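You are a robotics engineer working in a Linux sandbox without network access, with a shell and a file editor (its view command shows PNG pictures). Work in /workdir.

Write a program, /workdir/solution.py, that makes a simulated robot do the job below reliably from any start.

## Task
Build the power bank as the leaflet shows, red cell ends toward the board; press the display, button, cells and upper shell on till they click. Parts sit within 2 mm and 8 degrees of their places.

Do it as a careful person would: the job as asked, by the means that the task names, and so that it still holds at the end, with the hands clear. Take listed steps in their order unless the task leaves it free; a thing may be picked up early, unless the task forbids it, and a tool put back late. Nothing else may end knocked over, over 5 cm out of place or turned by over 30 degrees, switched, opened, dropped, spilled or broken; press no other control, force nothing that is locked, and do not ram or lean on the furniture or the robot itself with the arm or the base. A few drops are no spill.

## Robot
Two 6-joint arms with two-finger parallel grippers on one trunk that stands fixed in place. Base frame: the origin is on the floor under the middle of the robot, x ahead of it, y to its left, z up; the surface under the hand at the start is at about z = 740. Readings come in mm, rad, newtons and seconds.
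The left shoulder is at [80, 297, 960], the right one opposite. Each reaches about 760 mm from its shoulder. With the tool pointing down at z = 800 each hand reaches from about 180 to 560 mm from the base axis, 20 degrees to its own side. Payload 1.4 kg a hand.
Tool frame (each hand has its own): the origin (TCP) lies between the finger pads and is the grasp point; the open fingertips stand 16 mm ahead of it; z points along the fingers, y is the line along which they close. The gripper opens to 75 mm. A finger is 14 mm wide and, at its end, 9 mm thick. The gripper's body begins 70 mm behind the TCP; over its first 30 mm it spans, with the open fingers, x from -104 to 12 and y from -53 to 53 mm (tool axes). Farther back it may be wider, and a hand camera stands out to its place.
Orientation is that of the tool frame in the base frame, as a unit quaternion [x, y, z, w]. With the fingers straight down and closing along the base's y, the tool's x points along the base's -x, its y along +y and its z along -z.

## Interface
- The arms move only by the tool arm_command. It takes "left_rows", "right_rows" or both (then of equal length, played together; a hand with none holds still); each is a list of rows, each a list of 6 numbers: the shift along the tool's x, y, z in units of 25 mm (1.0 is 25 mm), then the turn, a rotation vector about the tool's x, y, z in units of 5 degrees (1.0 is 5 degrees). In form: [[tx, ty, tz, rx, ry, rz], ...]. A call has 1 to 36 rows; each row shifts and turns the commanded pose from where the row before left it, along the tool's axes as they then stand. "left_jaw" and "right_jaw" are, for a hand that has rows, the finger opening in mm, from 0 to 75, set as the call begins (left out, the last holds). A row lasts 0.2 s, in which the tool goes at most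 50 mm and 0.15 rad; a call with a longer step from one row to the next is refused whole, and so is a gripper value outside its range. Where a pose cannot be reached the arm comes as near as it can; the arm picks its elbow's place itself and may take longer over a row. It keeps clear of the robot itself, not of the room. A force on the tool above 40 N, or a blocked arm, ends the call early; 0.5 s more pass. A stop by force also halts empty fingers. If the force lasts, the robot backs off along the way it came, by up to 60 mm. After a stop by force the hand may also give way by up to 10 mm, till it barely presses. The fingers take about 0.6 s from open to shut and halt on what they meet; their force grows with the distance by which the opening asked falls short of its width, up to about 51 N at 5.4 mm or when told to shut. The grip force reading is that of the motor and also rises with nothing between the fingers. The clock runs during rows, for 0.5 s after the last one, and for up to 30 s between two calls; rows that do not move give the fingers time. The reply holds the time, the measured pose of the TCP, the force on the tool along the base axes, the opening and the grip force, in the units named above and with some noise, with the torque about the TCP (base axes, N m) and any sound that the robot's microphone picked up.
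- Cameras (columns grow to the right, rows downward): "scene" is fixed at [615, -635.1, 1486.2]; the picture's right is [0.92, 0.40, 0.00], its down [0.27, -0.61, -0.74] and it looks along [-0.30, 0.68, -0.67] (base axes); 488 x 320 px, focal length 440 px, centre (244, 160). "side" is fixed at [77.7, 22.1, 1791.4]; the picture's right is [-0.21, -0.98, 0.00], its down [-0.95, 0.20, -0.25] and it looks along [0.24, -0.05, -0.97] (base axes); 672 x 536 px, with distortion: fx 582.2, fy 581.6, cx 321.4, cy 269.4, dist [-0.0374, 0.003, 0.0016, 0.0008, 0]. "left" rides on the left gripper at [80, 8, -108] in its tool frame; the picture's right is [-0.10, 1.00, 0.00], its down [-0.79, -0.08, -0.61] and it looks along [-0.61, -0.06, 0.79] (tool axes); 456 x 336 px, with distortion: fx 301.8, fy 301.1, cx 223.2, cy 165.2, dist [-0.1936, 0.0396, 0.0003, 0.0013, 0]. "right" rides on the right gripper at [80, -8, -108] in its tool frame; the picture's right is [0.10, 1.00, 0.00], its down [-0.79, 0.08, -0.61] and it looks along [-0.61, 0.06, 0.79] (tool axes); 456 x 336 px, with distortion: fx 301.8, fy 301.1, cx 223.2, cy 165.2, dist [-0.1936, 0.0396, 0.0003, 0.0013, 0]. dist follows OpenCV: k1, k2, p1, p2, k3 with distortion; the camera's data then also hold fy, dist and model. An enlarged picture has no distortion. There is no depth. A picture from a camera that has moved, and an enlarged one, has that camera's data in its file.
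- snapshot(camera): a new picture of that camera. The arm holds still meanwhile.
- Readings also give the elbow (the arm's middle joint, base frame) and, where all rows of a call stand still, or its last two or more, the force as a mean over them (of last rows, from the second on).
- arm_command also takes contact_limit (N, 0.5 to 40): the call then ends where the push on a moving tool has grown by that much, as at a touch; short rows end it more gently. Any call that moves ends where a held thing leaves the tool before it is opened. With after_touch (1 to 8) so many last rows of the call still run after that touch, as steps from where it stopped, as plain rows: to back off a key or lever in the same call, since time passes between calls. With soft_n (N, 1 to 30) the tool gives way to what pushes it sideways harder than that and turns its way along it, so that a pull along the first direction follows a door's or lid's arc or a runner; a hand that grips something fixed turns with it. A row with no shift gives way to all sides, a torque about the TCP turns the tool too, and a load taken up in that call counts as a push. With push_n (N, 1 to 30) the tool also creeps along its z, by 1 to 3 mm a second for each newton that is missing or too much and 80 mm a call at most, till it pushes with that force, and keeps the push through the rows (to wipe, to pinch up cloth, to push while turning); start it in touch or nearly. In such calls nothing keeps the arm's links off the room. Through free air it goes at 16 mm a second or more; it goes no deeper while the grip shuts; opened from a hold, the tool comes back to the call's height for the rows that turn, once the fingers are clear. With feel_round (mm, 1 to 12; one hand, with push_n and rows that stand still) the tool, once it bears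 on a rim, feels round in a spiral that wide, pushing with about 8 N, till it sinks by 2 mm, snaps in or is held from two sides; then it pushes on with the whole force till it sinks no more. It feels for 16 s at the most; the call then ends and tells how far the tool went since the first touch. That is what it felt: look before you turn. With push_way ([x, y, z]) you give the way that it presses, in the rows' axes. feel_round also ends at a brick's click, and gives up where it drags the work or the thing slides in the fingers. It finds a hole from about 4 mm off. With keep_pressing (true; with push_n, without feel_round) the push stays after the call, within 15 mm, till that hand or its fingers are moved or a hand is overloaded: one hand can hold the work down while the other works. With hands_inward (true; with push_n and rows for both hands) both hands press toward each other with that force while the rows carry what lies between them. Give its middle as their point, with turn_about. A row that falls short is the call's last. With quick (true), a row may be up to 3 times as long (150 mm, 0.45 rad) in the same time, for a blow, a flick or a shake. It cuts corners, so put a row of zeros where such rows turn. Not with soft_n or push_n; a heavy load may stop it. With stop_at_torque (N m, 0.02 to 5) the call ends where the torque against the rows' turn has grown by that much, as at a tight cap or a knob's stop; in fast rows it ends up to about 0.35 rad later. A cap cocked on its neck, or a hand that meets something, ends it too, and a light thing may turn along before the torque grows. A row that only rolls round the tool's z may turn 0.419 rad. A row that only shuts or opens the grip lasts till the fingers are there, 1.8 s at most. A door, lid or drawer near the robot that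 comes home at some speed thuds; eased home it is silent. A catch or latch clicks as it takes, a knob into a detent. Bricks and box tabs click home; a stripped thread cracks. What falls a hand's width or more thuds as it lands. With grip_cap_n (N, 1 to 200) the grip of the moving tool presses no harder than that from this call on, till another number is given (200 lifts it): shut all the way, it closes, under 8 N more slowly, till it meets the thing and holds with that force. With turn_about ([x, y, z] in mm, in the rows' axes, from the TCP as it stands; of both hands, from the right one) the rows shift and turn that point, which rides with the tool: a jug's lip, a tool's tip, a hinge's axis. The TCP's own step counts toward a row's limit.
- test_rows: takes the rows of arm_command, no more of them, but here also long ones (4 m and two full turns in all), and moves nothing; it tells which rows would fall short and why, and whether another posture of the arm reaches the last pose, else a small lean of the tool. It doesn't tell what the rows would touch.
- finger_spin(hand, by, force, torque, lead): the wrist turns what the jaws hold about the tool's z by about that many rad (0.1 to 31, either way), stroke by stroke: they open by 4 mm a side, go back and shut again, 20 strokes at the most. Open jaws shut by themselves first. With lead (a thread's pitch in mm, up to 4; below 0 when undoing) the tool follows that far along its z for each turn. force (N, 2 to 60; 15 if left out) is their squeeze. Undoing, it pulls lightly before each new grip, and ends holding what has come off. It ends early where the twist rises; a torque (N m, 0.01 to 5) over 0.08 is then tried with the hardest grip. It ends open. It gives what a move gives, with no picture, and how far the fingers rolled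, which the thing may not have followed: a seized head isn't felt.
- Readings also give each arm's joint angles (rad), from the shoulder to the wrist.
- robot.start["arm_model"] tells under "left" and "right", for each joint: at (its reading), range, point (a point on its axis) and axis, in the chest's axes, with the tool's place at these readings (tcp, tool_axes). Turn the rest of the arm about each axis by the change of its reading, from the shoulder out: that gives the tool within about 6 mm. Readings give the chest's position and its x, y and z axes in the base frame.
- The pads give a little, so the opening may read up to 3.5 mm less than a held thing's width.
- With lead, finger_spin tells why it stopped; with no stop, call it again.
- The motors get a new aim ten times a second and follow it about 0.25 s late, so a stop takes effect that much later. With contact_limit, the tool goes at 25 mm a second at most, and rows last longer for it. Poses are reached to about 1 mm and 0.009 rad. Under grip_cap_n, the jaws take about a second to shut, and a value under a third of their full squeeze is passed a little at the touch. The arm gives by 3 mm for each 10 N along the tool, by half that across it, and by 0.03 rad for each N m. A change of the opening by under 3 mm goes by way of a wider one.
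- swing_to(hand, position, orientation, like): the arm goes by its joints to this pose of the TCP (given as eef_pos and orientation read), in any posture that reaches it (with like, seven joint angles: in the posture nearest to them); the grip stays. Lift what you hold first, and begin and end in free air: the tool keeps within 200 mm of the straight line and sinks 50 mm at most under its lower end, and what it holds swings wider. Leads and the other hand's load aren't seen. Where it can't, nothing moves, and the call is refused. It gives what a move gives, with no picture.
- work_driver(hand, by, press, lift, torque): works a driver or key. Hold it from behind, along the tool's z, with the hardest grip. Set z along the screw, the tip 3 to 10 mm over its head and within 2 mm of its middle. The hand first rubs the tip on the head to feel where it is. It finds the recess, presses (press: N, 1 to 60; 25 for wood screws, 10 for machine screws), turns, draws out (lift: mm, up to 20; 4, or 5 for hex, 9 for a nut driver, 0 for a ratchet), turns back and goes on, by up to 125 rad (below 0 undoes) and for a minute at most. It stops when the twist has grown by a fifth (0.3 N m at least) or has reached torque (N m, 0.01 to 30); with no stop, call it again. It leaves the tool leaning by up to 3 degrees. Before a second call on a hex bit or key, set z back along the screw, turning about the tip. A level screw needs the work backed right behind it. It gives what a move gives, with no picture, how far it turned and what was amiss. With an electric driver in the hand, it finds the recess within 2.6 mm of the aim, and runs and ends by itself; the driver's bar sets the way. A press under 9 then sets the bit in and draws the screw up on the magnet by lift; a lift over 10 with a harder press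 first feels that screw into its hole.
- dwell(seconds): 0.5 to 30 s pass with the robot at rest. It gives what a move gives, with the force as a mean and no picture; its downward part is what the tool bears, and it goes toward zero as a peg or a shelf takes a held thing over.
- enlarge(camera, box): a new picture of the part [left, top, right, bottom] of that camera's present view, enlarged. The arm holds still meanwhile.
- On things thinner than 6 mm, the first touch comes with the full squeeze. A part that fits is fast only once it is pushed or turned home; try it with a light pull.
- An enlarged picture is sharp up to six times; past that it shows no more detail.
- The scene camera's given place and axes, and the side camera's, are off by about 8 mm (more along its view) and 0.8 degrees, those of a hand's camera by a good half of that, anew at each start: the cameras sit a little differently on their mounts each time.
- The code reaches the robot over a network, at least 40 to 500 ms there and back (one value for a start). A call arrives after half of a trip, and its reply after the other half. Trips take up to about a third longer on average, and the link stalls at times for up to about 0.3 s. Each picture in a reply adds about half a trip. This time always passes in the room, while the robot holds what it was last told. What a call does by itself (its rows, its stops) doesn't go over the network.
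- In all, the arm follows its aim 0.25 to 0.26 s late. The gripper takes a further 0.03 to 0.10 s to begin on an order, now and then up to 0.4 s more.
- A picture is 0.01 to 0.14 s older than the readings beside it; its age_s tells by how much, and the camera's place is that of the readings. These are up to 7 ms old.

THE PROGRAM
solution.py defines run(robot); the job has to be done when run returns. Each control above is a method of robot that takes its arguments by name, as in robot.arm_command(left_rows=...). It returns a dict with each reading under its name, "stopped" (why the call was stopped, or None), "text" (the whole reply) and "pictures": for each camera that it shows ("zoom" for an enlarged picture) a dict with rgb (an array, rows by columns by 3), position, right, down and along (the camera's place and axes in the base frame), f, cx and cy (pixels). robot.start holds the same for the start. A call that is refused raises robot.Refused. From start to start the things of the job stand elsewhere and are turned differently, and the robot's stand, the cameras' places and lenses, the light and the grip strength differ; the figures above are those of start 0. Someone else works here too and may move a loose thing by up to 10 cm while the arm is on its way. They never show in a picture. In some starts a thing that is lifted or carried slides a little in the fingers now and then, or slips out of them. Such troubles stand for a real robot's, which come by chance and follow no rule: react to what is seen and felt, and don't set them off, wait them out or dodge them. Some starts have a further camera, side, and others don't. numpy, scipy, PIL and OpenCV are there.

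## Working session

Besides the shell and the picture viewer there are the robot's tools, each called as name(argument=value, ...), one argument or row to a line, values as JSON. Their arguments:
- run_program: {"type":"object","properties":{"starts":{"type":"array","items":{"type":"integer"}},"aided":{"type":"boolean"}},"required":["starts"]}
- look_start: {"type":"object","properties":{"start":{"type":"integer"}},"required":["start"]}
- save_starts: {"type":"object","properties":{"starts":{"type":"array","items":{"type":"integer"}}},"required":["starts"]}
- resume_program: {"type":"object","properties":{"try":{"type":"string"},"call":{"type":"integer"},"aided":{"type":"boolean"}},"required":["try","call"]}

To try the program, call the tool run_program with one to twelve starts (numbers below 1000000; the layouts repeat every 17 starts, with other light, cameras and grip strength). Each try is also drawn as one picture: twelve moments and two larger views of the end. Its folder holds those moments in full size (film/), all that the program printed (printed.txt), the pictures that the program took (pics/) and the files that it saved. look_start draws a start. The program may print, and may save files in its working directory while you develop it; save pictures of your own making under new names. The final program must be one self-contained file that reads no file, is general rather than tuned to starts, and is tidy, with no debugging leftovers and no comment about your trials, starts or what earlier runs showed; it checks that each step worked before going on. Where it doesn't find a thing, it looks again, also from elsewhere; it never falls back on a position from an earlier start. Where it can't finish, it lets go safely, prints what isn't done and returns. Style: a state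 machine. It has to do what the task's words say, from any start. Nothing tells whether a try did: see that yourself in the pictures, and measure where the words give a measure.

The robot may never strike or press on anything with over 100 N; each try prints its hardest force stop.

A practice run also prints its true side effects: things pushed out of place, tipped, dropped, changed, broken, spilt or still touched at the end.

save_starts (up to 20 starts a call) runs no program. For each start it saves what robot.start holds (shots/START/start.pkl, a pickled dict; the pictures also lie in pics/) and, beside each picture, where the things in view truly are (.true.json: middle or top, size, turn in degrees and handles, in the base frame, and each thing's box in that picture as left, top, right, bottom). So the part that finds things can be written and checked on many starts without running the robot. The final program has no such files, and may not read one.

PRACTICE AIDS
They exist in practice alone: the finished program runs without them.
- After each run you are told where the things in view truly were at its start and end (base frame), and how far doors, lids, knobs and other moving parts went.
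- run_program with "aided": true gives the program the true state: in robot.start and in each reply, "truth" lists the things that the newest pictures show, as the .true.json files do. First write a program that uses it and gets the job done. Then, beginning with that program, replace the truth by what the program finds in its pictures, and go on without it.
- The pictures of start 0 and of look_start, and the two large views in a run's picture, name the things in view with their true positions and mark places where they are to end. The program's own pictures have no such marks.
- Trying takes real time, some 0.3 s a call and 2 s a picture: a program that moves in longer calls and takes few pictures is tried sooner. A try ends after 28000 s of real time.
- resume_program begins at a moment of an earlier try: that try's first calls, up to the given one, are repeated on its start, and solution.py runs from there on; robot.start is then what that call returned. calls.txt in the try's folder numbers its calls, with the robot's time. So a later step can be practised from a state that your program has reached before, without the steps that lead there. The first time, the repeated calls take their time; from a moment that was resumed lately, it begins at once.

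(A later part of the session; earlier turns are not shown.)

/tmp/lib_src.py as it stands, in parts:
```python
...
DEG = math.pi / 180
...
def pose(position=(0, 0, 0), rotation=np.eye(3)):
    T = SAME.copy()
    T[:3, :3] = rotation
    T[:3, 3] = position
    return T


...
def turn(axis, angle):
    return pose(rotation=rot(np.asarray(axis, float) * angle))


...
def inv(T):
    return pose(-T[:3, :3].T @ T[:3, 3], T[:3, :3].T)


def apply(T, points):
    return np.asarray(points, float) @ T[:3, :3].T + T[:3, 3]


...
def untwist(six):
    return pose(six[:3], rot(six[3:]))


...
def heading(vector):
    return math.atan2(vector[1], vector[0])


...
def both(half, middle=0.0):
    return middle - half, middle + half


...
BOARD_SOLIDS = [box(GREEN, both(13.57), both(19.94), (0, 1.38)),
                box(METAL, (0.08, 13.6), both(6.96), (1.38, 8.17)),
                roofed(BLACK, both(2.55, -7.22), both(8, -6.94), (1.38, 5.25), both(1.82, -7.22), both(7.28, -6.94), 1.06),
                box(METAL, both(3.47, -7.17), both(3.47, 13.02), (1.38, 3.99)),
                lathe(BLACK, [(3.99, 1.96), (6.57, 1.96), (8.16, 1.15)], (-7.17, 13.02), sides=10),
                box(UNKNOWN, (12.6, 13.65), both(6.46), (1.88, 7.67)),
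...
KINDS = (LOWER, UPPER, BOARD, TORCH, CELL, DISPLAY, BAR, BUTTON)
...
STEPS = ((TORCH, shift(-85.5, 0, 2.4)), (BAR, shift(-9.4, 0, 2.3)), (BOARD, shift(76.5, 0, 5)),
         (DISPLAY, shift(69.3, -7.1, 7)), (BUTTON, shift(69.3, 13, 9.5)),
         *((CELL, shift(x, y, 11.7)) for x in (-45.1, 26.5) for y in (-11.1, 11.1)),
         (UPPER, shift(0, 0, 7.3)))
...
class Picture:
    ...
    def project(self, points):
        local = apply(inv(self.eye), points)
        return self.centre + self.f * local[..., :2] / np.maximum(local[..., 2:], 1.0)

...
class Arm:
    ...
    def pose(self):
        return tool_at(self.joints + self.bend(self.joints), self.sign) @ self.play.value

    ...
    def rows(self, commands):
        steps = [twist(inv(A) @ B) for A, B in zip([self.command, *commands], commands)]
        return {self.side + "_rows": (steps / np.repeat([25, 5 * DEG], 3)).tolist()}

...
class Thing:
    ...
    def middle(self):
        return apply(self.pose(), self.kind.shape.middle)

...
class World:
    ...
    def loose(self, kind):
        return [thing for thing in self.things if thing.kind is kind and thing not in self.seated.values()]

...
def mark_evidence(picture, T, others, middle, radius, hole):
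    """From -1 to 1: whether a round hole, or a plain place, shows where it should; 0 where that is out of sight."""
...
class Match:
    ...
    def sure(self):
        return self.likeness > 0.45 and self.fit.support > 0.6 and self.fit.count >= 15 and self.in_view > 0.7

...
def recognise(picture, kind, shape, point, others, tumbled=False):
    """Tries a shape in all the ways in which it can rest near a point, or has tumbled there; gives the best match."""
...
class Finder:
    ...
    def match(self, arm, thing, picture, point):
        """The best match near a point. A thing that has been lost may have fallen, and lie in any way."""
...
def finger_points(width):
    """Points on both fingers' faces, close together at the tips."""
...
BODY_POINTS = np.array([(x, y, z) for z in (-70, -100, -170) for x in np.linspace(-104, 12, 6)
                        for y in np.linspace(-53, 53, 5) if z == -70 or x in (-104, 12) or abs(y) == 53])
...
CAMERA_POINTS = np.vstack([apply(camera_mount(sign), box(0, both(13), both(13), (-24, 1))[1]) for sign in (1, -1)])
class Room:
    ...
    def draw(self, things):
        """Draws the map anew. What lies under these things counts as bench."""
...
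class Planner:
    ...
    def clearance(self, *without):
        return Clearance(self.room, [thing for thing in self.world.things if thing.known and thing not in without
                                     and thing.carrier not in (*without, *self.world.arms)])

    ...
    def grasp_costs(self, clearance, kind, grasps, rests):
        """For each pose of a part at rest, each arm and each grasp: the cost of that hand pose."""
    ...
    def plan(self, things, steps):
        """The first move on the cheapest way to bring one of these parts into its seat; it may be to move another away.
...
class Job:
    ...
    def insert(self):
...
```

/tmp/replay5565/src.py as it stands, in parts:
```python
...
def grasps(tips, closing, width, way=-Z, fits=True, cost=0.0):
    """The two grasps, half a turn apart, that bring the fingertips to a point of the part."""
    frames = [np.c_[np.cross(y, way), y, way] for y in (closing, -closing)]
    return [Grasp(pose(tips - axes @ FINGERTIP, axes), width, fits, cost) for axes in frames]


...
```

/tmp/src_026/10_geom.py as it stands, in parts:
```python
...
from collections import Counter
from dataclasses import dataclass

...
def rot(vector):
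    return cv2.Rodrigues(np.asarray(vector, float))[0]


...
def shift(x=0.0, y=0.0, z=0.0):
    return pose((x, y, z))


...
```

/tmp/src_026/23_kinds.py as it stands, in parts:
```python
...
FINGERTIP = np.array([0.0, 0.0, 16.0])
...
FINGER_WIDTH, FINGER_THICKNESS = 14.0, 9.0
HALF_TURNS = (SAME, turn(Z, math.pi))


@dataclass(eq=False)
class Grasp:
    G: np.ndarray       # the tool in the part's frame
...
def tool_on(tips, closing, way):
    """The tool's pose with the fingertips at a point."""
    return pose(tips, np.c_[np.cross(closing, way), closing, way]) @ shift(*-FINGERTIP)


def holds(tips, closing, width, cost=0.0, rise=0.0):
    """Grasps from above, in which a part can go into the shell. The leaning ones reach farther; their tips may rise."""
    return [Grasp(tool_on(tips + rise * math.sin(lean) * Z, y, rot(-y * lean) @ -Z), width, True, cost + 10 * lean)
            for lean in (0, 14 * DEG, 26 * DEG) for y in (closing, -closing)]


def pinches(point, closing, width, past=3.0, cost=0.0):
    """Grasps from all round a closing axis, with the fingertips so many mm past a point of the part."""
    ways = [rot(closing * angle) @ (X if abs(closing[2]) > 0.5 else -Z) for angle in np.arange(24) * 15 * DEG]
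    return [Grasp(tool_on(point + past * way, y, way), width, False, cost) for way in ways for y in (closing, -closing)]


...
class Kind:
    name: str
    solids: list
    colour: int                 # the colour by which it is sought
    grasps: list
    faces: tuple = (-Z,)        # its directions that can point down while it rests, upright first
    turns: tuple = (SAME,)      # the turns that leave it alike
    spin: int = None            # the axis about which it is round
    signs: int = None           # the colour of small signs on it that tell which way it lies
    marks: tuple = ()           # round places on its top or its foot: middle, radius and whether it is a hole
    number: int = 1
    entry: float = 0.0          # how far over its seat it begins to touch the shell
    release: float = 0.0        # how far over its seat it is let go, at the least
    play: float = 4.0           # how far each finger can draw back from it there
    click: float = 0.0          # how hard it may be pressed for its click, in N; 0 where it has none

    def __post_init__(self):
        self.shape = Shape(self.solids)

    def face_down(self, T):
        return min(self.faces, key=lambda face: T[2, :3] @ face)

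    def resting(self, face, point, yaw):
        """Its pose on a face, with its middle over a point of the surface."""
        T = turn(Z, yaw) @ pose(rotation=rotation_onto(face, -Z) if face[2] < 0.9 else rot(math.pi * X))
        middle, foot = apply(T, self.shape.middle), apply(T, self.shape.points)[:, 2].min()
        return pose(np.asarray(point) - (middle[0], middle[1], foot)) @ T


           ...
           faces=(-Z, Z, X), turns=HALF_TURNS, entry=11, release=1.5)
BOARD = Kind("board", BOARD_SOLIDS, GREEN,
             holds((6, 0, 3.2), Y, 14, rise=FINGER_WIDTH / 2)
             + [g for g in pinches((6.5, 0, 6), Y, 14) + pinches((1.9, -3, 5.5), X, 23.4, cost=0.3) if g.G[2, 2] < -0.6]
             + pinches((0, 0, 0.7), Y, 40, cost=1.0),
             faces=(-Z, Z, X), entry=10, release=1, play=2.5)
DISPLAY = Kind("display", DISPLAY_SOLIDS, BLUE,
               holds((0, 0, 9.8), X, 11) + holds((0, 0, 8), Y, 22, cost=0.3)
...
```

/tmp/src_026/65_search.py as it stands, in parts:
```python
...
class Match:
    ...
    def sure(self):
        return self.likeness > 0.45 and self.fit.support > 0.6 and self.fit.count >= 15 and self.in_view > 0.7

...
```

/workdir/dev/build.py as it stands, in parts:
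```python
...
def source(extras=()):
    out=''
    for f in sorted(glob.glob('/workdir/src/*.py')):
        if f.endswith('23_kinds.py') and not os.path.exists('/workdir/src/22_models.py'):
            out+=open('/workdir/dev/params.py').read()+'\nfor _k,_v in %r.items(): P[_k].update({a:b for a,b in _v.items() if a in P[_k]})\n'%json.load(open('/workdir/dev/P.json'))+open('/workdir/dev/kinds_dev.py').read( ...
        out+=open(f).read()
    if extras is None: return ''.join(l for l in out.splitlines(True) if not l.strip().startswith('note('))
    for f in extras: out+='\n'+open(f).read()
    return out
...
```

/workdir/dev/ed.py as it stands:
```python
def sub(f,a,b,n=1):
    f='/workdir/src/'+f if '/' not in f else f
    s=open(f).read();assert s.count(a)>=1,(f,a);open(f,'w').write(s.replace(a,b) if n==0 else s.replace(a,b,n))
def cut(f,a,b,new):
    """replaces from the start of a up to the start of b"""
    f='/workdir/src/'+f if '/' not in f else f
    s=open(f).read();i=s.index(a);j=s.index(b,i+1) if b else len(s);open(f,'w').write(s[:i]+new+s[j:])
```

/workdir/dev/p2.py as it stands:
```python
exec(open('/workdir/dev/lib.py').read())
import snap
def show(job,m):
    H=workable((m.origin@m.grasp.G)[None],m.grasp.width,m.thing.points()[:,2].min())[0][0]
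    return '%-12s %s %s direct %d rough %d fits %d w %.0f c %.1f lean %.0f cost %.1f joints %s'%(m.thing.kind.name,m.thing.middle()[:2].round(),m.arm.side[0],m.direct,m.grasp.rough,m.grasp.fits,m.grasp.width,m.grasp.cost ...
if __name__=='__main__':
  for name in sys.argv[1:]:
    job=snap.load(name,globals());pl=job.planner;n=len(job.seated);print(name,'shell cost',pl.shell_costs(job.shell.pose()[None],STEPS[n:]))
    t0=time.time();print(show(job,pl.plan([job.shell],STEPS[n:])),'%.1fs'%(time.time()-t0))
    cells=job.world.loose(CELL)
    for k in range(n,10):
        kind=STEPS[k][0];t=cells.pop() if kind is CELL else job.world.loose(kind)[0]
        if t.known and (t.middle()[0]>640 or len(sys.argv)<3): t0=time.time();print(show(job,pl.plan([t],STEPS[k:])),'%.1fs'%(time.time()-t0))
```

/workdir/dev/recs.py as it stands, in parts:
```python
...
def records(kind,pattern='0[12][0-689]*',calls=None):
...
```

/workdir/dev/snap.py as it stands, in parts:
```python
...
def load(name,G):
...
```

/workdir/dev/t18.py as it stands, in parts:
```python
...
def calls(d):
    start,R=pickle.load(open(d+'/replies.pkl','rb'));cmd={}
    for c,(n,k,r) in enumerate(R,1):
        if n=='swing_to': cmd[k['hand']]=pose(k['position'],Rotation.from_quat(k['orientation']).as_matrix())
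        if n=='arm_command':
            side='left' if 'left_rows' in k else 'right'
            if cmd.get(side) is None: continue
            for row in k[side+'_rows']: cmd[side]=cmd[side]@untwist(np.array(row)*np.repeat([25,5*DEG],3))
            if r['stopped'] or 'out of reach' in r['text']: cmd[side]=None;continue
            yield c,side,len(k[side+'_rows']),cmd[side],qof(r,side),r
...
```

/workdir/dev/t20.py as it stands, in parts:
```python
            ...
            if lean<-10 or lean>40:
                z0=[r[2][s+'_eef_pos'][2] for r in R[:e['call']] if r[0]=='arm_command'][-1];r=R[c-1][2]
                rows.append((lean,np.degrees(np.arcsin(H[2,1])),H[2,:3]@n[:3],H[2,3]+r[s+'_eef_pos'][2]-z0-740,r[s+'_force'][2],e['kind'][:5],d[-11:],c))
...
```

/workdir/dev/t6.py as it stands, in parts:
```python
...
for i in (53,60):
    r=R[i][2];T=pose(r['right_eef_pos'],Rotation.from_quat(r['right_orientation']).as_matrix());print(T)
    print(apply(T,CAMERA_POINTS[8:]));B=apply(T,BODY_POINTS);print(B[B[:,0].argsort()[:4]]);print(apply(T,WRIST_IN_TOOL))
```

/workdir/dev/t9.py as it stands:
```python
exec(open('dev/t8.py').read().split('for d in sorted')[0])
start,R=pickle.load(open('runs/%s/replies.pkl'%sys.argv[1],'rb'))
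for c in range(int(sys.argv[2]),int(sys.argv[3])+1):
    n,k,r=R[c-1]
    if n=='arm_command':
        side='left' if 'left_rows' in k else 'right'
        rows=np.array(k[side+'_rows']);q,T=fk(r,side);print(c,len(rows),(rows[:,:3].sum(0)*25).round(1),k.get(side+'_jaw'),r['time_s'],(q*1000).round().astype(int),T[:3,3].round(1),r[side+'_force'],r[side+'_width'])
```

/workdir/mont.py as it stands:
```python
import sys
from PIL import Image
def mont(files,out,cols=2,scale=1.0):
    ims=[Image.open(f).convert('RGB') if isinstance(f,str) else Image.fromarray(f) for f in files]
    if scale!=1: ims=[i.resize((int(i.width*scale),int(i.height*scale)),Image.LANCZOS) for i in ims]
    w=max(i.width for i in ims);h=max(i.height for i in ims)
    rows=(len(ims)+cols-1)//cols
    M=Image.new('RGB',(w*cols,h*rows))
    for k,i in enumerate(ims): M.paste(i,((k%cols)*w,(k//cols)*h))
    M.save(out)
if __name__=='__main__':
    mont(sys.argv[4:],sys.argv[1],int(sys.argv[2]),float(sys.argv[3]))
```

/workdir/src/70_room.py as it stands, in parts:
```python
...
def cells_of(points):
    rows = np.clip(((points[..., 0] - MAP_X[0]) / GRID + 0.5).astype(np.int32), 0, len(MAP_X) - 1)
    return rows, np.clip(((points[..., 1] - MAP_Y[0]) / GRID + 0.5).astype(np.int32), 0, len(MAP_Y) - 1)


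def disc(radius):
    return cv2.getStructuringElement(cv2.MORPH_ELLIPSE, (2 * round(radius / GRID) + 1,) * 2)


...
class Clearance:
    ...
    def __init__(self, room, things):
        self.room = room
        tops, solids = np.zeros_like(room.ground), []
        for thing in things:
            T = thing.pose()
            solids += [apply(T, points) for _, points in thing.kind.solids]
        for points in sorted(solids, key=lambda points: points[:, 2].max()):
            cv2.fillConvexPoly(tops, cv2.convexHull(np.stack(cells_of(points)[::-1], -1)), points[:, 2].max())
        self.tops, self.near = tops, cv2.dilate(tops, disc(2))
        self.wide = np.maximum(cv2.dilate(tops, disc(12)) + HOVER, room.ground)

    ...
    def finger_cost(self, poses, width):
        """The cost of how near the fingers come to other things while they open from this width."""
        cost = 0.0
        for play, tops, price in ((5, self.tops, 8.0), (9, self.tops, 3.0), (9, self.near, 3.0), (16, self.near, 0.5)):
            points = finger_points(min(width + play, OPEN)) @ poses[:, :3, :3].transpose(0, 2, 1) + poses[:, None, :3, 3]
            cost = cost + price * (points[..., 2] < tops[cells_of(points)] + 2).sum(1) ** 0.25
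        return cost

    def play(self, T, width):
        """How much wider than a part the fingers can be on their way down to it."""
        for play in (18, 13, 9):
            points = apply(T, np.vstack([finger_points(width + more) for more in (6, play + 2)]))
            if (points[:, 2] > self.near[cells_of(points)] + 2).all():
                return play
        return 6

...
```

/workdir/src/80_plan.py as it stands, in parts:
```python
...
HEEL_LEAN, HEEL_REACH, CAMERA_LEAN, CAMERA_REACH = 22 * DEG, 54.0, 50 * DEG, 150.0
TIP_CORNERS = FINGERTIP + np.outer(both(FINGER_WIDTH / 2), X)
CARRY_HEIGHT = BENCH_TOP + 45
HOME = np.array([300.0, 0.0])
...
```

View /workdir/tmp/a.png

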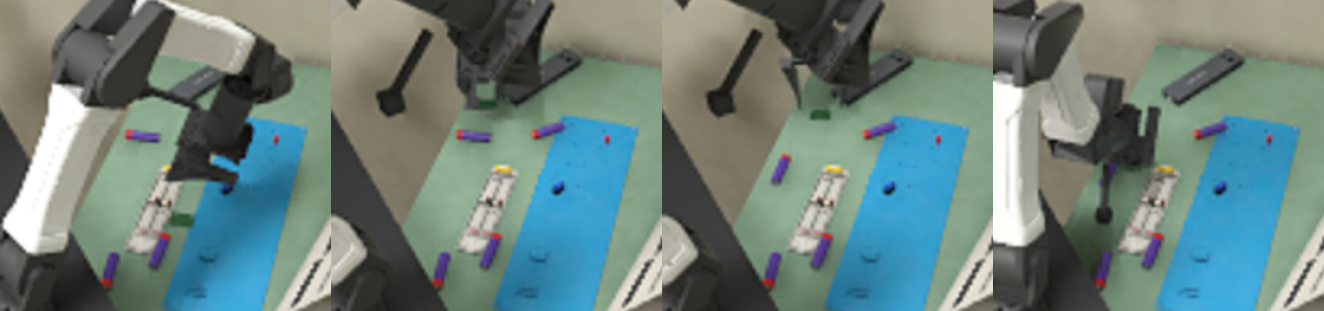

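```bash
cd /workdir; python3 dev/t9.py 027_start132 340 395 | cut -c1-130 | head -40; cd dev; (time python3 snap.py 027_start132 229; python3 snap.py 027_start132 352) 2>&1 | tail -5
```

```text
341 27 [-33.4  87.1  -2.3] None 774.1 [ -536   789  1468   906  -227 -1691] [431.3  73.5 791.3] [4.9, -3.8, -0.2] 38.8
343 28 [ 3.7 -0.  24. ] None 781.3 [ -508   810  1504   824  -183 -1677] [436.2  75.9 775. ] [5.3, -3.5, -0.6] 38.8
344 11 [ 2.8  0.4 14.7] None 784.3 [ -508   833  1522   785  -183 -1677] [434.9  76.7 761.6] [-3.6, 1.4, 1.4] 38.8
345 6 [0.6 0.2 3.4] None 786.3 [ -510   834  1522   784  -183 -1677] [434.5  75.9 761.2] [-3.3, 2.9, 2.7] 38.8
346 6 [0.6 0.1 3. ] None 788.3 [ -510   834  1522   780  -183 -1677] [435.4  75.4 761.2] [-0.3, 0.7, 4.1] 38.8
347 6 [0.6 0.1 3. ] None 790.3 [ -511   834  1522   778  -183 -1677] [435.6  74.8 761.2] [-0.1, -0.6, 5.6] 38.8
348 1 [0. 0. 0.] 51.8 791.5 [ -511   836  1524   759  -183 -1677] [438.6  73.1 760.1] [-2.1, 1.4, 3.6] 52.0
349 10 [ -4.   -0.8 -21.3] None 794.3 [ -510   829  1506   810  -183 -1677] [435.   75.6 766.7] [3.7, -1.7, -1.8] 52.0
350 8 [ -2.7  -0.6 -14.7] None 796.7 [ -508   803  1489   857  -183 -1676] [435.   76.6 781.2] [1.9, -0.4, -1.0] 52.0
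351 1 [0. 0. 0.] 75.0 798.0 [ -510   801  1489   857  -183 -1676] [434.9  75.7 782. ] [2.4, -1.1, -1.2] 74.8
354 35 [ -4.9 116.3 -24. ] 75.0 822.1 [-257  922 1293 1141  782 1812] [449.2 107.9 801.1] [-2.8, 0.6, 1.5] 74.8
357 10 [-30.6  -5.   10.6] 75.0 845.6 [-611  801 1445  908   49 1363] [429.1  84.1 795.4] [4.8, -3.1, -0.5] 74.8
359 28 [-0.7  0.8 33. ] None 853.6 [-620  845 1478  813   37 1356] [430.8  80.6 769.8] [-2.8, 3.5, 1.0] 74.8
361 28 [-2.1 -0.3 -0. ] None 860.6 [-627  834 1492  805   35 1351] [428.4  79.  771.4] [-8.0, 5.9, 0.8] 74.8
363 1 [0. 0. 0.] 58.0 862.3 [-625  834 1491  803   35 1351] [429.5  79.3 771.6] [-2.3, 1.4, 0.9] 57.9
364 8 [ 0.3 -0.   9.4] None 864.7 [-621  850 1497  777   33 1351] [431.4  80.4 763.7] [0.3, -0.9, -0.5] 57.9
365 6 [ 0.1 -0.1  3.6] None 866.7 [-623  857 1506  759   33 1351] [430.6  79.9 758.8] [1.8, -0.1, -0.3] 57.9
366 1 [0. 0. 0.] 0.0 868.9 [-623  857 1506  761   33 1351] [430.2  80.2 758.8] [1.4, -2.2, 0.5] 39.2
367 11 [ -0.9   0.4 -25.6] None 872.7 [-621  820 1471  845   33 1351] [430.3  81.2 782. ] [-2.9, 1.9, -1.3] 39.2
370 30 [ -7.2 -77.3 -17.6] None 884.7 [ -426   794  1454   904    30 -1587] [435.9  75.6 799.4] [4.4, -3.7, -1.7] 39.2
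372 28 [-1.5 -0.6 26.4] None 891.9 [ -422   829  1484   833    30 -1590] [437.2  76.9 778.1] [2.3, -2.3, -1.7] 39.2
373 11 [-0.5 -0.  15.9] None 894.9 [ -419   857  1496   784    30 -1592] [439.9  77.2 763.8] [3.7, -2.3, -0.9] 39.2
374 6 [-0.1  0.1  3.6] None 896.9 [ -422   860  1499   770    28 -1592] [440.8  75.7 761.9] [-2.6, 2.2, 0.9] 39.2
375 5 [-0.   0.1  1.6] None 898.7 [ -422   860  1499   770    28 -1592] [440.8  75.7 761.9] [-3.7, 2.0, 0.4] 39.2
376 5 [-0.   0.1  1.6] None 900.5 [ -422   862  1499   770    30 -1592] [440.3  75.6 761.1] [-5.1, 2.2, 1.9] 39.2
377 5 [-0.   0.1  1.4] None 902.3 [ -422   862  1499   768    30 -1592] [440.8  75.4 761.1] [-1.8, 1.4, 3.0] 39.2
378 5 [-0.   0.1  1.4] None 904.1 [ -422   862  1499   768    30 -1592] [440.8  75.4 761.1] [-1.3, 0.4, 2.3] 39.2
379 1 [0. 0. 0.] 52.2 905.2 [ -422   862  1499   768    30 -1592] [440.8  75.4 761.1] [-1.6, 1.1, 0.8] 51.8
380 10 [  0.6  -0.3 -21.7] None 908.0 [ -419   846  1485   817    30 -1592] [438.3  77.9 770.8] [-1.6, -0.5, -2.4] 51.8
381 8 [  0.3  -0.1 -11.9] None 910.4 [ -419   820  1478   841    30 -1592] [439.7  77.3 783.2] [3.2, -1.6, 1.8] 51.8
382 1 [0. 0. 0.] 75.0 912.4 [ -422   820  1478   845    30 -1592] [438.1  76.5 783.2] [4.0, -1.1, -0.8] 74.9
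385 34 [ -4.8 107.  -29.8] 75.0 934.6 [-258  946 1237 1183  782 1810] [453.4 106.4 803.8] [-6.0, -0.6, 0.9] 74.9
387 28 [ 2.  -2.4 31.5] None 947.0 [-304  955 1333 1035  807 1751] [441.   86.  778.5] [-3.7, -0.2, 1.4] 74.9
390 5 [ -1.3   1.5 -33.5] 75.0 965.8 [-250  951 1244 1168  805 1815] [455.1 106.  801.8] [-2.2, -0.6, 2.1] 74.9
392 28 [ 1.5 -1.7 32.1] None 978.0 [-297  962 1342 1018  807 1749] [441.8  88.9 773.4] [-2.6, 0.8, 1.2] 74.9
395 34 [-24.6 -93.  -17.7] 75.0 999.9 [ -407   808  1443   897    47 -1574] [441.4  79.2 796.9] [5.4, -1.6, -1.0] 74.9

real	1m16.856s
user	1m23.613s
sys	0m1.173s
diverged at 185 enlarge arm_command
```

```bash
cd /workdir/dev; cat > t26.py <<'EOF'
"""t26.py RUN a b x y yaw: least distance of the commanded hand from a cell on the bench"""
exec(open('/workdir/dev/lib.py').read())
run,a,b=sys.argv[1],int(sys.argv[2]),int(sys.argv[3]);x,y,yaw=map(float,sys.argv[4:7])
st,R=pickle.load(open('/workdir/runs/%s/replies.pkl'%run,'rb'))
log=pickle.load(open('/workdir/runs/%s/log.pkl'%run,'rb'))
C=pose((x,y,749.2))@turn(Z,yaw*DEG)
def read(r,s): return pose(r[s+'_eef_pos'],Rotation.from_quat(r[s+'_orientation']).as_matrix())
for k,(name,args,r) in enumerate(R,1):
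    if not a<=k<=b or name!='arm_command':continue
    s='left' if 'left_rows' in args else 'right';T=read(r,s);Ts=[T]
    for row in args[s+'_rows'][::-1]: Ts.append(Ts[-1]@inv(untwist(np.array(row)*np.repeat([25,5*DEG],3))))
    out=[]
    for nm,pts in(('fingers',finger_points(r[s+'_width'])),('cam',CAMERA_POINTS),('body',BODY_POINTS)):
        p=np.vstack([apply(inv(C)@T,pts) for T in Ts]);p[:,0]=np.clip(np.abs(p[:,0])-32.5,0,None)
        out.append(np.linalg.norm(p,axis=1).min()-9.2)
    if min(out)<30: print(k,s,np.round(out))
EOF
python3 t26.py 027_start132 341 390 383 34 139; grep -h "rec board" ../runs/02[1-7]*/notes.txt | grep -v '\*' | awk '$5>0.25 && $5<0.5 && $6>0.6 {print $4,$5,$6,$7}' | sort | tr '\n' ';'
```

```text
341 left [ 25. 104.  92.]
359 left [ 11. 171.  76.]
361 left [ 13. 171.  78.]
363 left [ 20. 176.  84.]
364 left [  6. 166.  70.]
365 left [  2. 163.  66.]
366 left [ 10. 168.  73.]
367 left [  8. 166.  70.]
False 0.26 0.76 190;False 0.29 0.89 152;False 0.36 0.64 18;False 0.36 0.87 124;False 0.40 0.87 192;False 0.40 0.88 154;False 0.41 0.78 190;False 0.42 0.86 127;False 0.42 0.88 165;False 0.43 0.78 190;False 0.49 0.62 5;True 0.46 0.77 187;True 0.47 0.79 192;True 0.48 0.85 128;
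```

```bash
cd /workdir/dev; ls ../snaps | grep 027; cat > p4.py <<'EOF'
exec(open('/workdir/dev/p2.py').read().split("if __name__")[0])
job=snap.load(sys.argv[1],globals());pl=job.planner;kind={k.name:k for k in KINDS}[sys.argv[2]]
t=job.world.loose(kind)[0];steps=STEPS[[k for k,_ in STEPS].index(kind):]
print(t.middle(),heading(t.pose()[:3,0])/DEG)
c=pl.grasp_costs(pl.clearance(t),kind,kind.grasps,t.pose()[None])[0]
for k in np.argsort(c.min(0))[:10]:
    g=kind.grasps[k];print(k,c[:,k],g.fits,g.width,g.G[:3,1],g.G[:3,2])
print(show(job,pl.plan([t],steps)))
EOF
python3 p4.py 027_start132_229 board
```

```text
027_start132_229.pkl
027_start132_352.pkl
[ 210.18 -345.94  744.11] -105.12607728280146
31 [ inf 3.64] False 23.4 [-1.  0.  0.] [ 0.   -0.5  -0.87]
33 [  inf 59.71] False 23.4 [-1.  0.  0.] [ 0.   -0.26 -0.97]
17 [  inf 66.91] False 14 [ 0. -1.  0.] [ 0.5   0.   -0.87]
19 [  inf 70.27] False 14 [ 0. -1.  0.] [ 0.26  0.   -0.97]
1 [  inf 75.99] True 14 [ 0. -1.  0.] [ 0.  0. -1.]
7 [  inf 76.12] False 14 [ 0. -1.  0.] [ 0.  0. -1.]
4 [  inf 76.72] True 14 [0. 1. 0.] [ 0.44  0.   -0.9 ]
16 [  inf 76.89] False 14 [0. 1. 0.] [ 0.5   0.   -0.87]
3 [  inf 81.35] True 14 [ 0. -1.  0.] [-0.24  0.   -0.97]
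9 [  inf 81.65] False 14 [ 0. -1.  0.] [-0.26  0.   -0.97]
board        [ 210. -346.] r direct 0 rough 0 fits 0 w 23 c 0.3 lean -25 cost 13.8 joints [ 2.23  0.73 -0.03]
```

```bash
cd /workdir; rm -f tmp/*; python3 - <<'EOF'
exec(open('dev/ed.py').read())
sub('10_geom.py','from dataclasses import dataclass','from dataclasses import dataclass, replace')
sub('80_plan.py','TIP_CORNERS = FINGERTIP + np.outer(both(FINGER_WIDTH / 2), X)\n','')
sub('23_kinds.py','HALF_TURNS =','TIP_CORNERS = FINGERTIP + np.outer(both(FINGER_WIDTH / 2), X)\nHALF_TURNS =')
sub('23_kinds.py','''@dataclass(eq=False)
class Kind:''','''def down_to(level, grasps):
    """Those of these grasps that come from above, with the fingertips' lower corners brought to a level."""
    return [replace(grasp, G=shift(z=level - apply(grasp.G, TIP_CORNERS)[:, 2].min()) @ grasp.G)
            for grasp in grasps if grasp.G[2, 2] < -0.6]


@dataclass(eq=False)
class Kind:''')
cut('23_kinds.py','BOARD = Kind(','DISPLAY = Kind(','''BOARD = Kind("board", BOARD_SOLIDS, GREEN,
             down_to(3.2, holds((6, 0, 0), Y, 14)) + down_to(2.4, pinches((6.5, 0, 0), Y, 14))
             + down_to(1.0, pinches((1.9, -3, 0), X, 23.4, past=12, cost=3.0)) + pinches((0, 0, 0.7), Y, 40, cost=1.0),
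             faces=(-Z, Z, X), marks=tuple(((x, y, 0), 2.6, x > 0) for x in both(8) for y in both(15)),
             entry=10, release=1, play=2.5)
''')
cut('23_kinds.py','def holds(','def pinches(','''def holds(tips, closing, width, cost=0.0):
    """Grasps from above, in which a part can go into the shell. The leaning ones reach farther."""
    return [Grasp(tool_on(tips, y, rot(-y * lean) @ -Z), width, True, cost + 10 * lean)
            for lean in (0, 14 * DEG, 26 * DEG) for y in (closing, -closing)]


''')
sub('23_kinds.py','# round places on its top or its foot','# small places on its top or its foot')
EOF
cat > dev/t27.py <<'EOF'
exec(open('/workdir/dev/recs.py').read())
ims=[]
for d,e,pic,others in records('board','027_start132',{286,289,319,322,327,352,355,358,383,386,391,396,417,422,439,446,459,468,488,513,518,526,549,561}):
    T=e['T'];point=np.r_[apply(T,BOARD.shape.middle)[:2],740]
    m=recognise(pic,BOARD,BOARD.shape,point,others)
    ev=[mark_evidence(pic,m.fit.T,others,*k) for k in BOARD.marks]
    ims.append(draw(pic,[(BOARD.shape,m.fit.T)],1,others,'%d %d L%.2f S%.2f %s'%(e['call'],m.sure(),m.likeness,m.fit.support,np.round(ev,1))))
    for s in(-1,1): cv2.circle(ims[-1],tuple(np.int32(pic.project(apply(m.fit.T,(8,15*s,0))))),14,(255,255,0),1)
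mont(ims,'/workdir/tmp/a.png',5,.7)
EOF
cd dev; python3 t27.py; python3 p4.py 027_start132_229 board | (head -3;tail -1)
```

```text
[ 210.18 -345.94  744.11] -105.12607728280146
31 [ inf 6.33] False 23.4 [-1.  0.  0.] [ 0.   -0.5  -0.87]
33 [  inf 64.73] False 23.4 [-1.  0.  0.] [ 0.   -0.26 -0.97]
```

View /workdir/tmp/a.png

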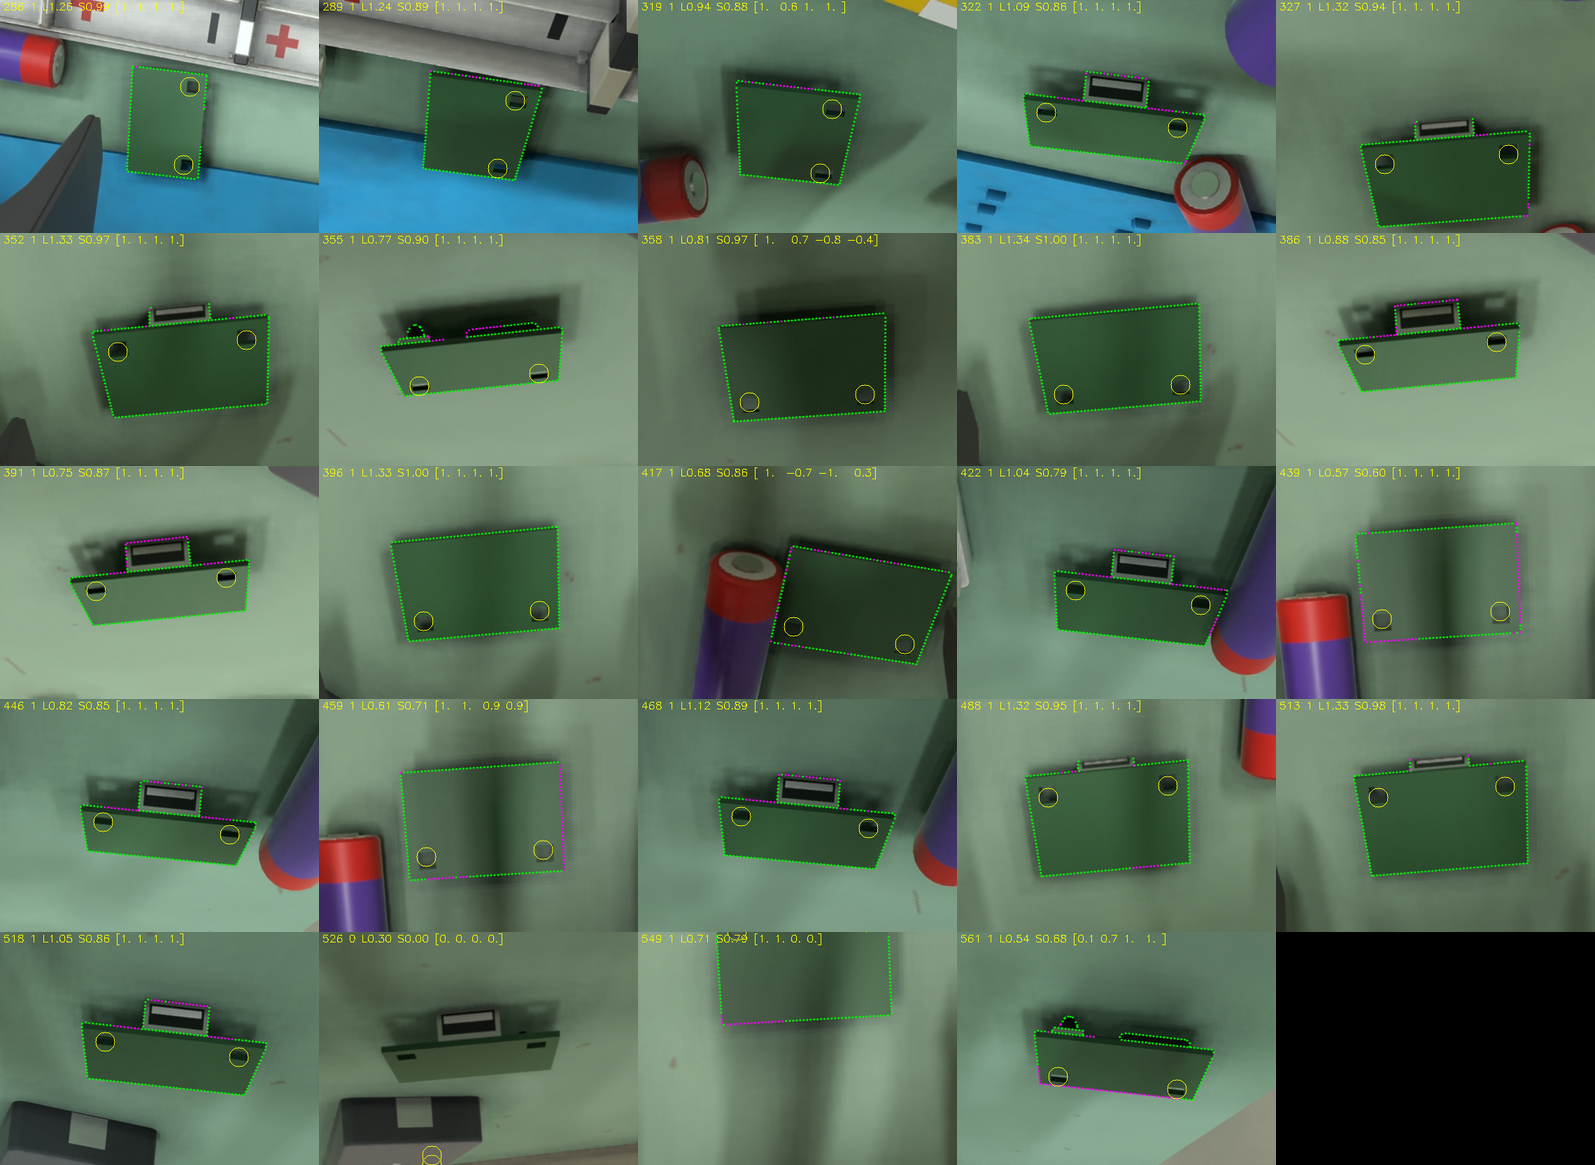

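```bash
cd /workdir; rm -f tmp/*; cat > dev/t28.py <<'EOF'
import re,glob,sys,numpy as np
sys.path.insert(0,'/workdir');from mont import mont
from PIL import Image
fs=[];rows=[]
for d in sorted(glob.glob('/workdir/runs/02[2-9]*')):
    last=None
    for l in open(d+'/notes.txt'):
        m=re.match(r'(\d+)   rec ([a-z ]+)(\*?) False (\S+) (\S+) (\d+) (\S+)',l)
        if m and not m[3] and .25<float(m[4])<=.45 and float(m[5])>.7 and int(m[6])>=15 and float(m[7])>.7:
            f=sorted(glob.glob('%s/m%03d_*_%s.jpg'%(d,int(m[1]),m[2][:3])))
            if f: rows.append((float(m[4])+float(m[5])/2,f[-1]))
rows.sort(reverse=True);print(len(rows))
mont([r[1] for r in rows[::max(1,len(rows)//36)]][:36],'/workdir/tmp/a.png',6,.55)
EOF
python3 dev/t28.py
```

```text
Traceback (most recent call last):
  File "/workdir/dev/t28.py", line 7, in <module>
    for l in open(d+'/notes.txt'):
             ~~~~^^^^^^^^^^^^^^^^
FileNotFoundError: [Errno 2] No such file or directory: '/workdir/runs/022_start14/notes.txt'
```

```bash
cd /workdir; sed -i 's/02\[2-9\]/02[3-9]/' dev/t28.py; python3 dev/t28.py && echo ok
```

```text
33
ok
```

View /workdir/tmp/a.png

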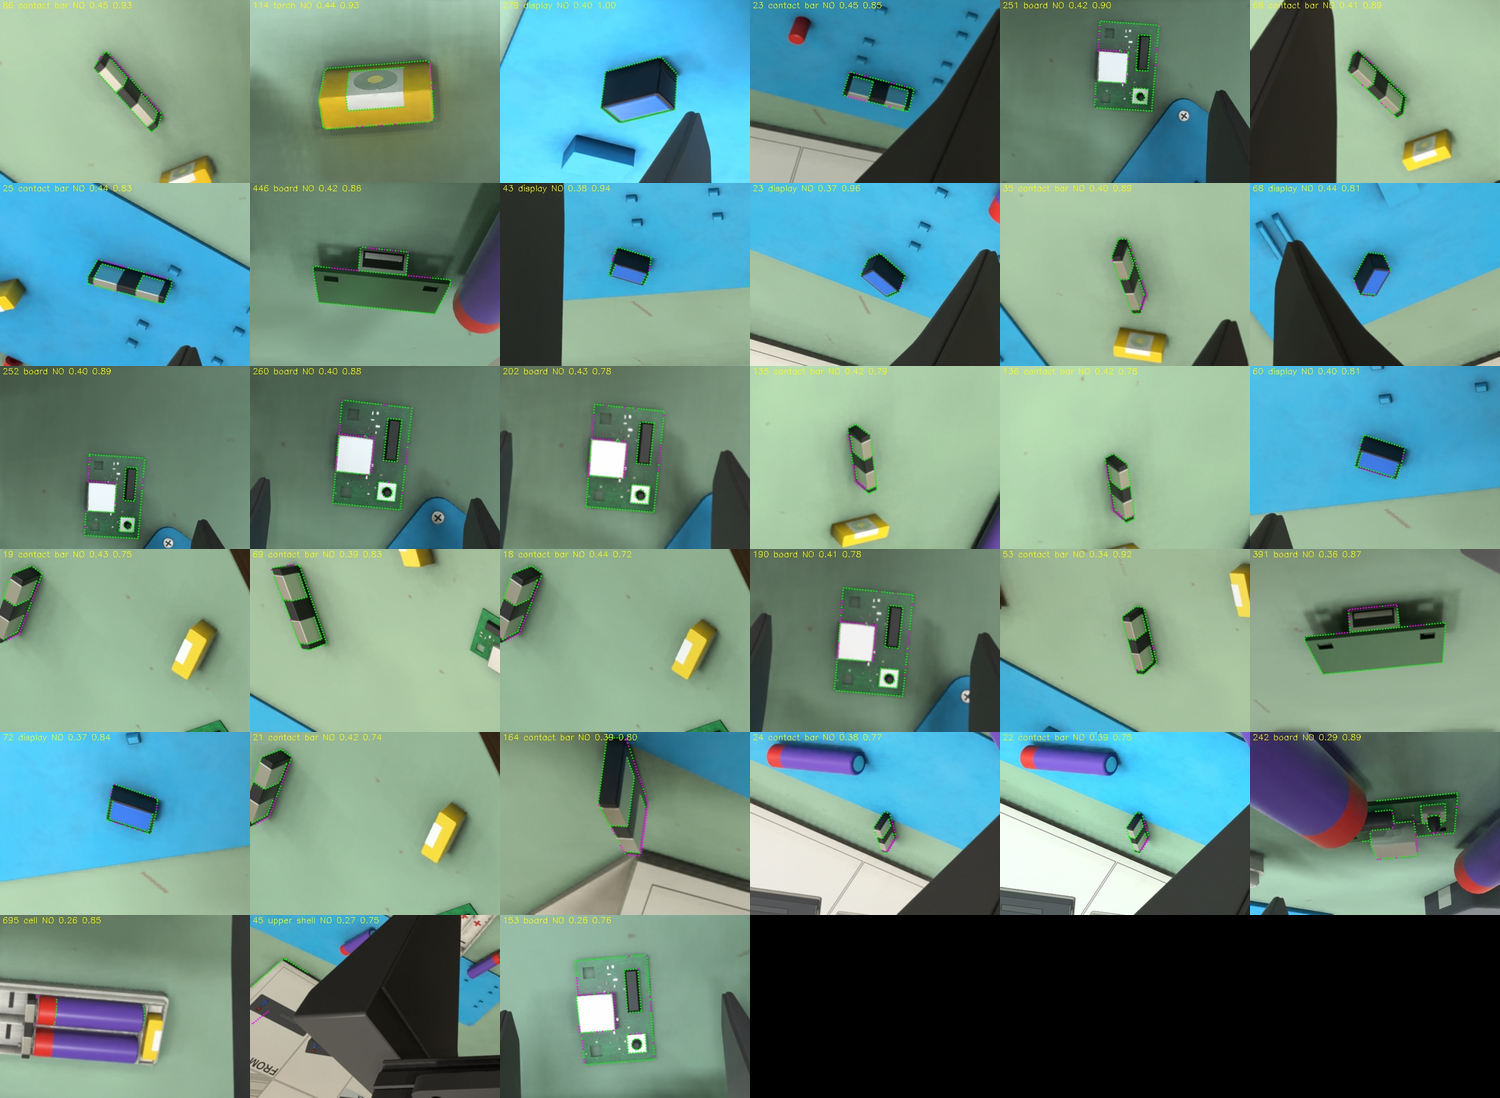

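```bash
cd /workdir; rm -f tmp/*; python3 - <<'EOF'
exec(open('dev/ed.py').read())
sub('65_search.py','''        return self.likeness > 0.45 and self.fit.support > 0.6 and self.fit.count >= 15 and self.in_view > 0.7''','''        return (self.likeness > min(0.45, 0.8 - self.fit.support / 2) and self.fit.support > 0.6
                and self.fit.count >= 15 and self.in_view > 0.7)''')
sub('70_room.py','''        self.tops, self.near = tops, cv2.dilate(tops, disc(2))
''','''        self.tops, self.near, self.about = tops, cv2.dilate(tops, disc(2)), cv2.dilate(tops, disc(8))
''')
sub('70_room.py','(16, self.near, 0.5)):','(16, self.about, 0.5)):')
sub('70_room.py','''        for play in (18, 13, 9):
            points = apply(T, np.vstack([finger_points(width + more) for more in (6, play + 2)]))
            if (points[:, 2] > self.near[cells_of(points)] + 2).all():''','''        for play, tops in ((18, self.about), (13, self.about), (9, self.near)):
            points = apply(T, np.vstack([finger_points(width + more) for more in (6, play + 2)]))
            if (points[:, 2] > tops[cells_of(points)] + 2).all():''')
EOF
python3 dev/s.py 027_start123 | cut -c1-200 | tail -7; awk '$1>=530' runs/027_start123/notes.txt | cut -c1-130 | tail -62
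```

```text
505 cell R61~ 8: a2 g(1,-0,2) aside 
536 cell L0 2: a2 g(-1,-1,0) a3 D-1(-0.8,1.0) I=1.48 a1 ! F-0 I=2.58 
574 cell Lr~ 56: a5 
587 cell Lr~ 64: ?cel 
605 cell Lr~ 74: a3 g(-1,2,1) 
623 cell Lr~ 73: 
626 cell L0 inf:
555   see lower shell 0.80 200 [0.2 0.7 0.7 | -0.0 -0.0 -0.0]
555 align 0 2.96 [-0.4 -2.7 5.4 | 0.4 -0.3 0.1]
557   see cell 0.76 77 [0.0 0.0 -0.2 | -0.0 -0.0 0.0]
557 in hand [0.8, -0.1, 0.2] [0.2, -0.0, -0.1] 4
557   see lower shell 0.83 203 [-0.1 0.3 0.2 | 0.0 0.0 -0.0]
557 align 1 1.94 [0.8 -1.5 1.2 | 0.5 0.1 0.1]
559   see cell 0.82 57 [0.0 -0.1 -0.0 | 0.0 -0.1 0.1]
559 in hand [0.7, -0.1, 0.2] [0.1, -0.1, -0.1] 4
559   see lower shell 0.85 214 [1.0 -0.1 0.3 | -0.0 -0.0 -0.1]
559 align 2 0.28 [0.0 -0.3 -0.2 | -0.2 0.1 -0.1]
562 down -1.29 [-0.8 1.0 2.7 | 0.4 -0.1 0.2] 0.40 False
566   see lower shell 0.75 257 [-1.7 0.5 0.7 | 0.2 -0.1 0.1]
566   see cell 0.90 65 [3.2 0.2 -6.2 | -0.0 -0.8 -0.0]
566 INSPECT cell 1.48 [2.5 0.2 -5.0 | 0.0 -0.6 -0.1] False
568 align 0 0.59 [-0.2 0.5 -1.3 | -0.2 -0.0 -0.1]
570 REPLY None ['heard: snap']
571 fingertips [0.8 1.5 -0.3 | -0.5 -0.0 -0.2] True
574   see lower shell 0.72 249 [-1.1 0.6 0.7 | 0.1 -0.1 0.1]
574   see cell 0.99 67 [4.4 -0.1 -6.0 | -0.0 -0.5 0.3]
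574 INSPECT cell 2.58 [3.6 -0.1 -4.7 | 0.0 -0.4 0.3] True
574 MOVE cell left r False 55.93
577   see cell 0.83 83 [1.5 -0.9 -1.9 | 0.1 0.1 -1.5]
577   rec cell True 0.78 0.83 83 1.00 [716.1, 36.2, 751.5] [-0.0, -0.0, -1.0]
579   see cell 0.82 84 [0.9 -5.0 -0.6 | -0.0 0.1 -3.2]
579 align 0 3.55 [-2.3 2.8 -2.2 | -2.4 -0.2 -1.6]
581   see cell 0.83 88 [-0.8 -1.7 0.8 | -0.0 -0.0 -0.2]
581 align 1 1.66 [-0.2 1.3 -1.3 | -0.3 -0.0 0.2]
583   see cell 0.88 97 [0.2 0.1 -1.4 | 0.0 -0.1 -0.0]
583 align 2 2.35 [3.0 0.7 -0.5 | -0.1 0.2 0.1]
585   see cell 0.83 92 [0.2 -0.4 -0.2 | 0.0 -0.1 -0.4]
585 align 3 3.32 [7.4 1.7 2.0 | -0.1 0.4 -0.1]
587   see cell 0.82 87 [-0.0 -1.9 1.1 | -0.1 0.1 -0.4]
587 align 4 2.74 [-6.0 -1.4 -1.6 | 0.1 -0.6 0.0]
587 MOVE cell left r False 64.23
590 UNSEEN cell 0.00 0 [0.0 -0.0 0.0 | -0.0 -0.0 0.0]
590   rec cell False -1.00 0.00 0 0.00 [-0.1, 0.0, 0.0] [-0.0, -0.0, -1.0]
597   see lower shell 0.78 219 [-2.3 -3.3 1.8 | -0.2 0.3 0.2]
598   rec cell False 0.70 0.51 23 0.52 [714.0, 34.9, 748.3] [-0.0, -0.0, -1.0]
598   rec cell* False 0.71 0.53 25 0.51 [714.8, 35.2, 747.9] [-0.0, -0.0, -1.0]
599   rec cell False 0.70 0.56 26 0.51 [714.2, 34.9, 748.4] [-0.0, -0.0, -1.0]
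599   rec cell* False 0.70 0.56 26 0.51 [714.2, 34.9, 748.4] [-0.0, -0.0, -1.0]
605   rec cell True 0.85 0.92 94 1.00 [727.7, 30.3, 744.5] [-0.0, -0.0, -1.0]
605   see cell 0.92 94 [2.8 -7.7 -4.6 | 6.4 0.6 -1.9]
605 MOVE cell left r False 74.44
608   see cell 0.90 88 [-1.6 3.2 -0.2 | 0.0 0.2 0.1]
608   rec cell True 0.82 0.88 95 1.00 [718.4, 32.1, 750.8] [-0.0, -0.0, -1.0]
610   see cell 0.94 92 [0.2 1.3 1.4 | -0.0 -0.5 -0.3]
610 align 0 5.77 [-4.8 2.3 2.9 | -0.0 -0.8 -0.5]
612   see cell 0.92 101 [1.2 -0.5 0.3 | -0.0 -0.1 0.1]
612 align 1 3.08 [4.3 -0.4 -0.5 | 0.1 0.8 0.2]
614   see cell 0.93 100 [-0.3 -0.9 1.1 | -0.0 0.0 -0.1]
614 align 2 1.06 [0.2 0.8 0.9 | -0.3 -0.2 -0.1]
617 at grip [-0.7 1.5 0.8 | -0.3 -0.5 -0.1]
619 width 0.00
623 MOVE cell left r False 73.23
626   see cell 0.58 57 [17.3 5.0 3.9 | -0.1 4.9 -4.4]
626   rec cell True 0.80 0.91 83 1.00 [752.8, 44.7, 749.0] [-0.0, -0.0, -1.0]
626   see cell 0.91 83 [0.9 1.4 -0.2 | -2.1 4.8 -5.5]
626 MOVE cell left 0 True inf
628 left offsets [-8.0, -14.0, 13.0, -73.0, 27.0, -20.0] sag [17.7, -34.5, 5.5, -11.1]
628 right offsets [-18.0, 5.0, -12.0, -5.0, 20.0, -33.0] sag [7.3, -18.2, 23.0, -20.4]
628 real time 1626.35
```

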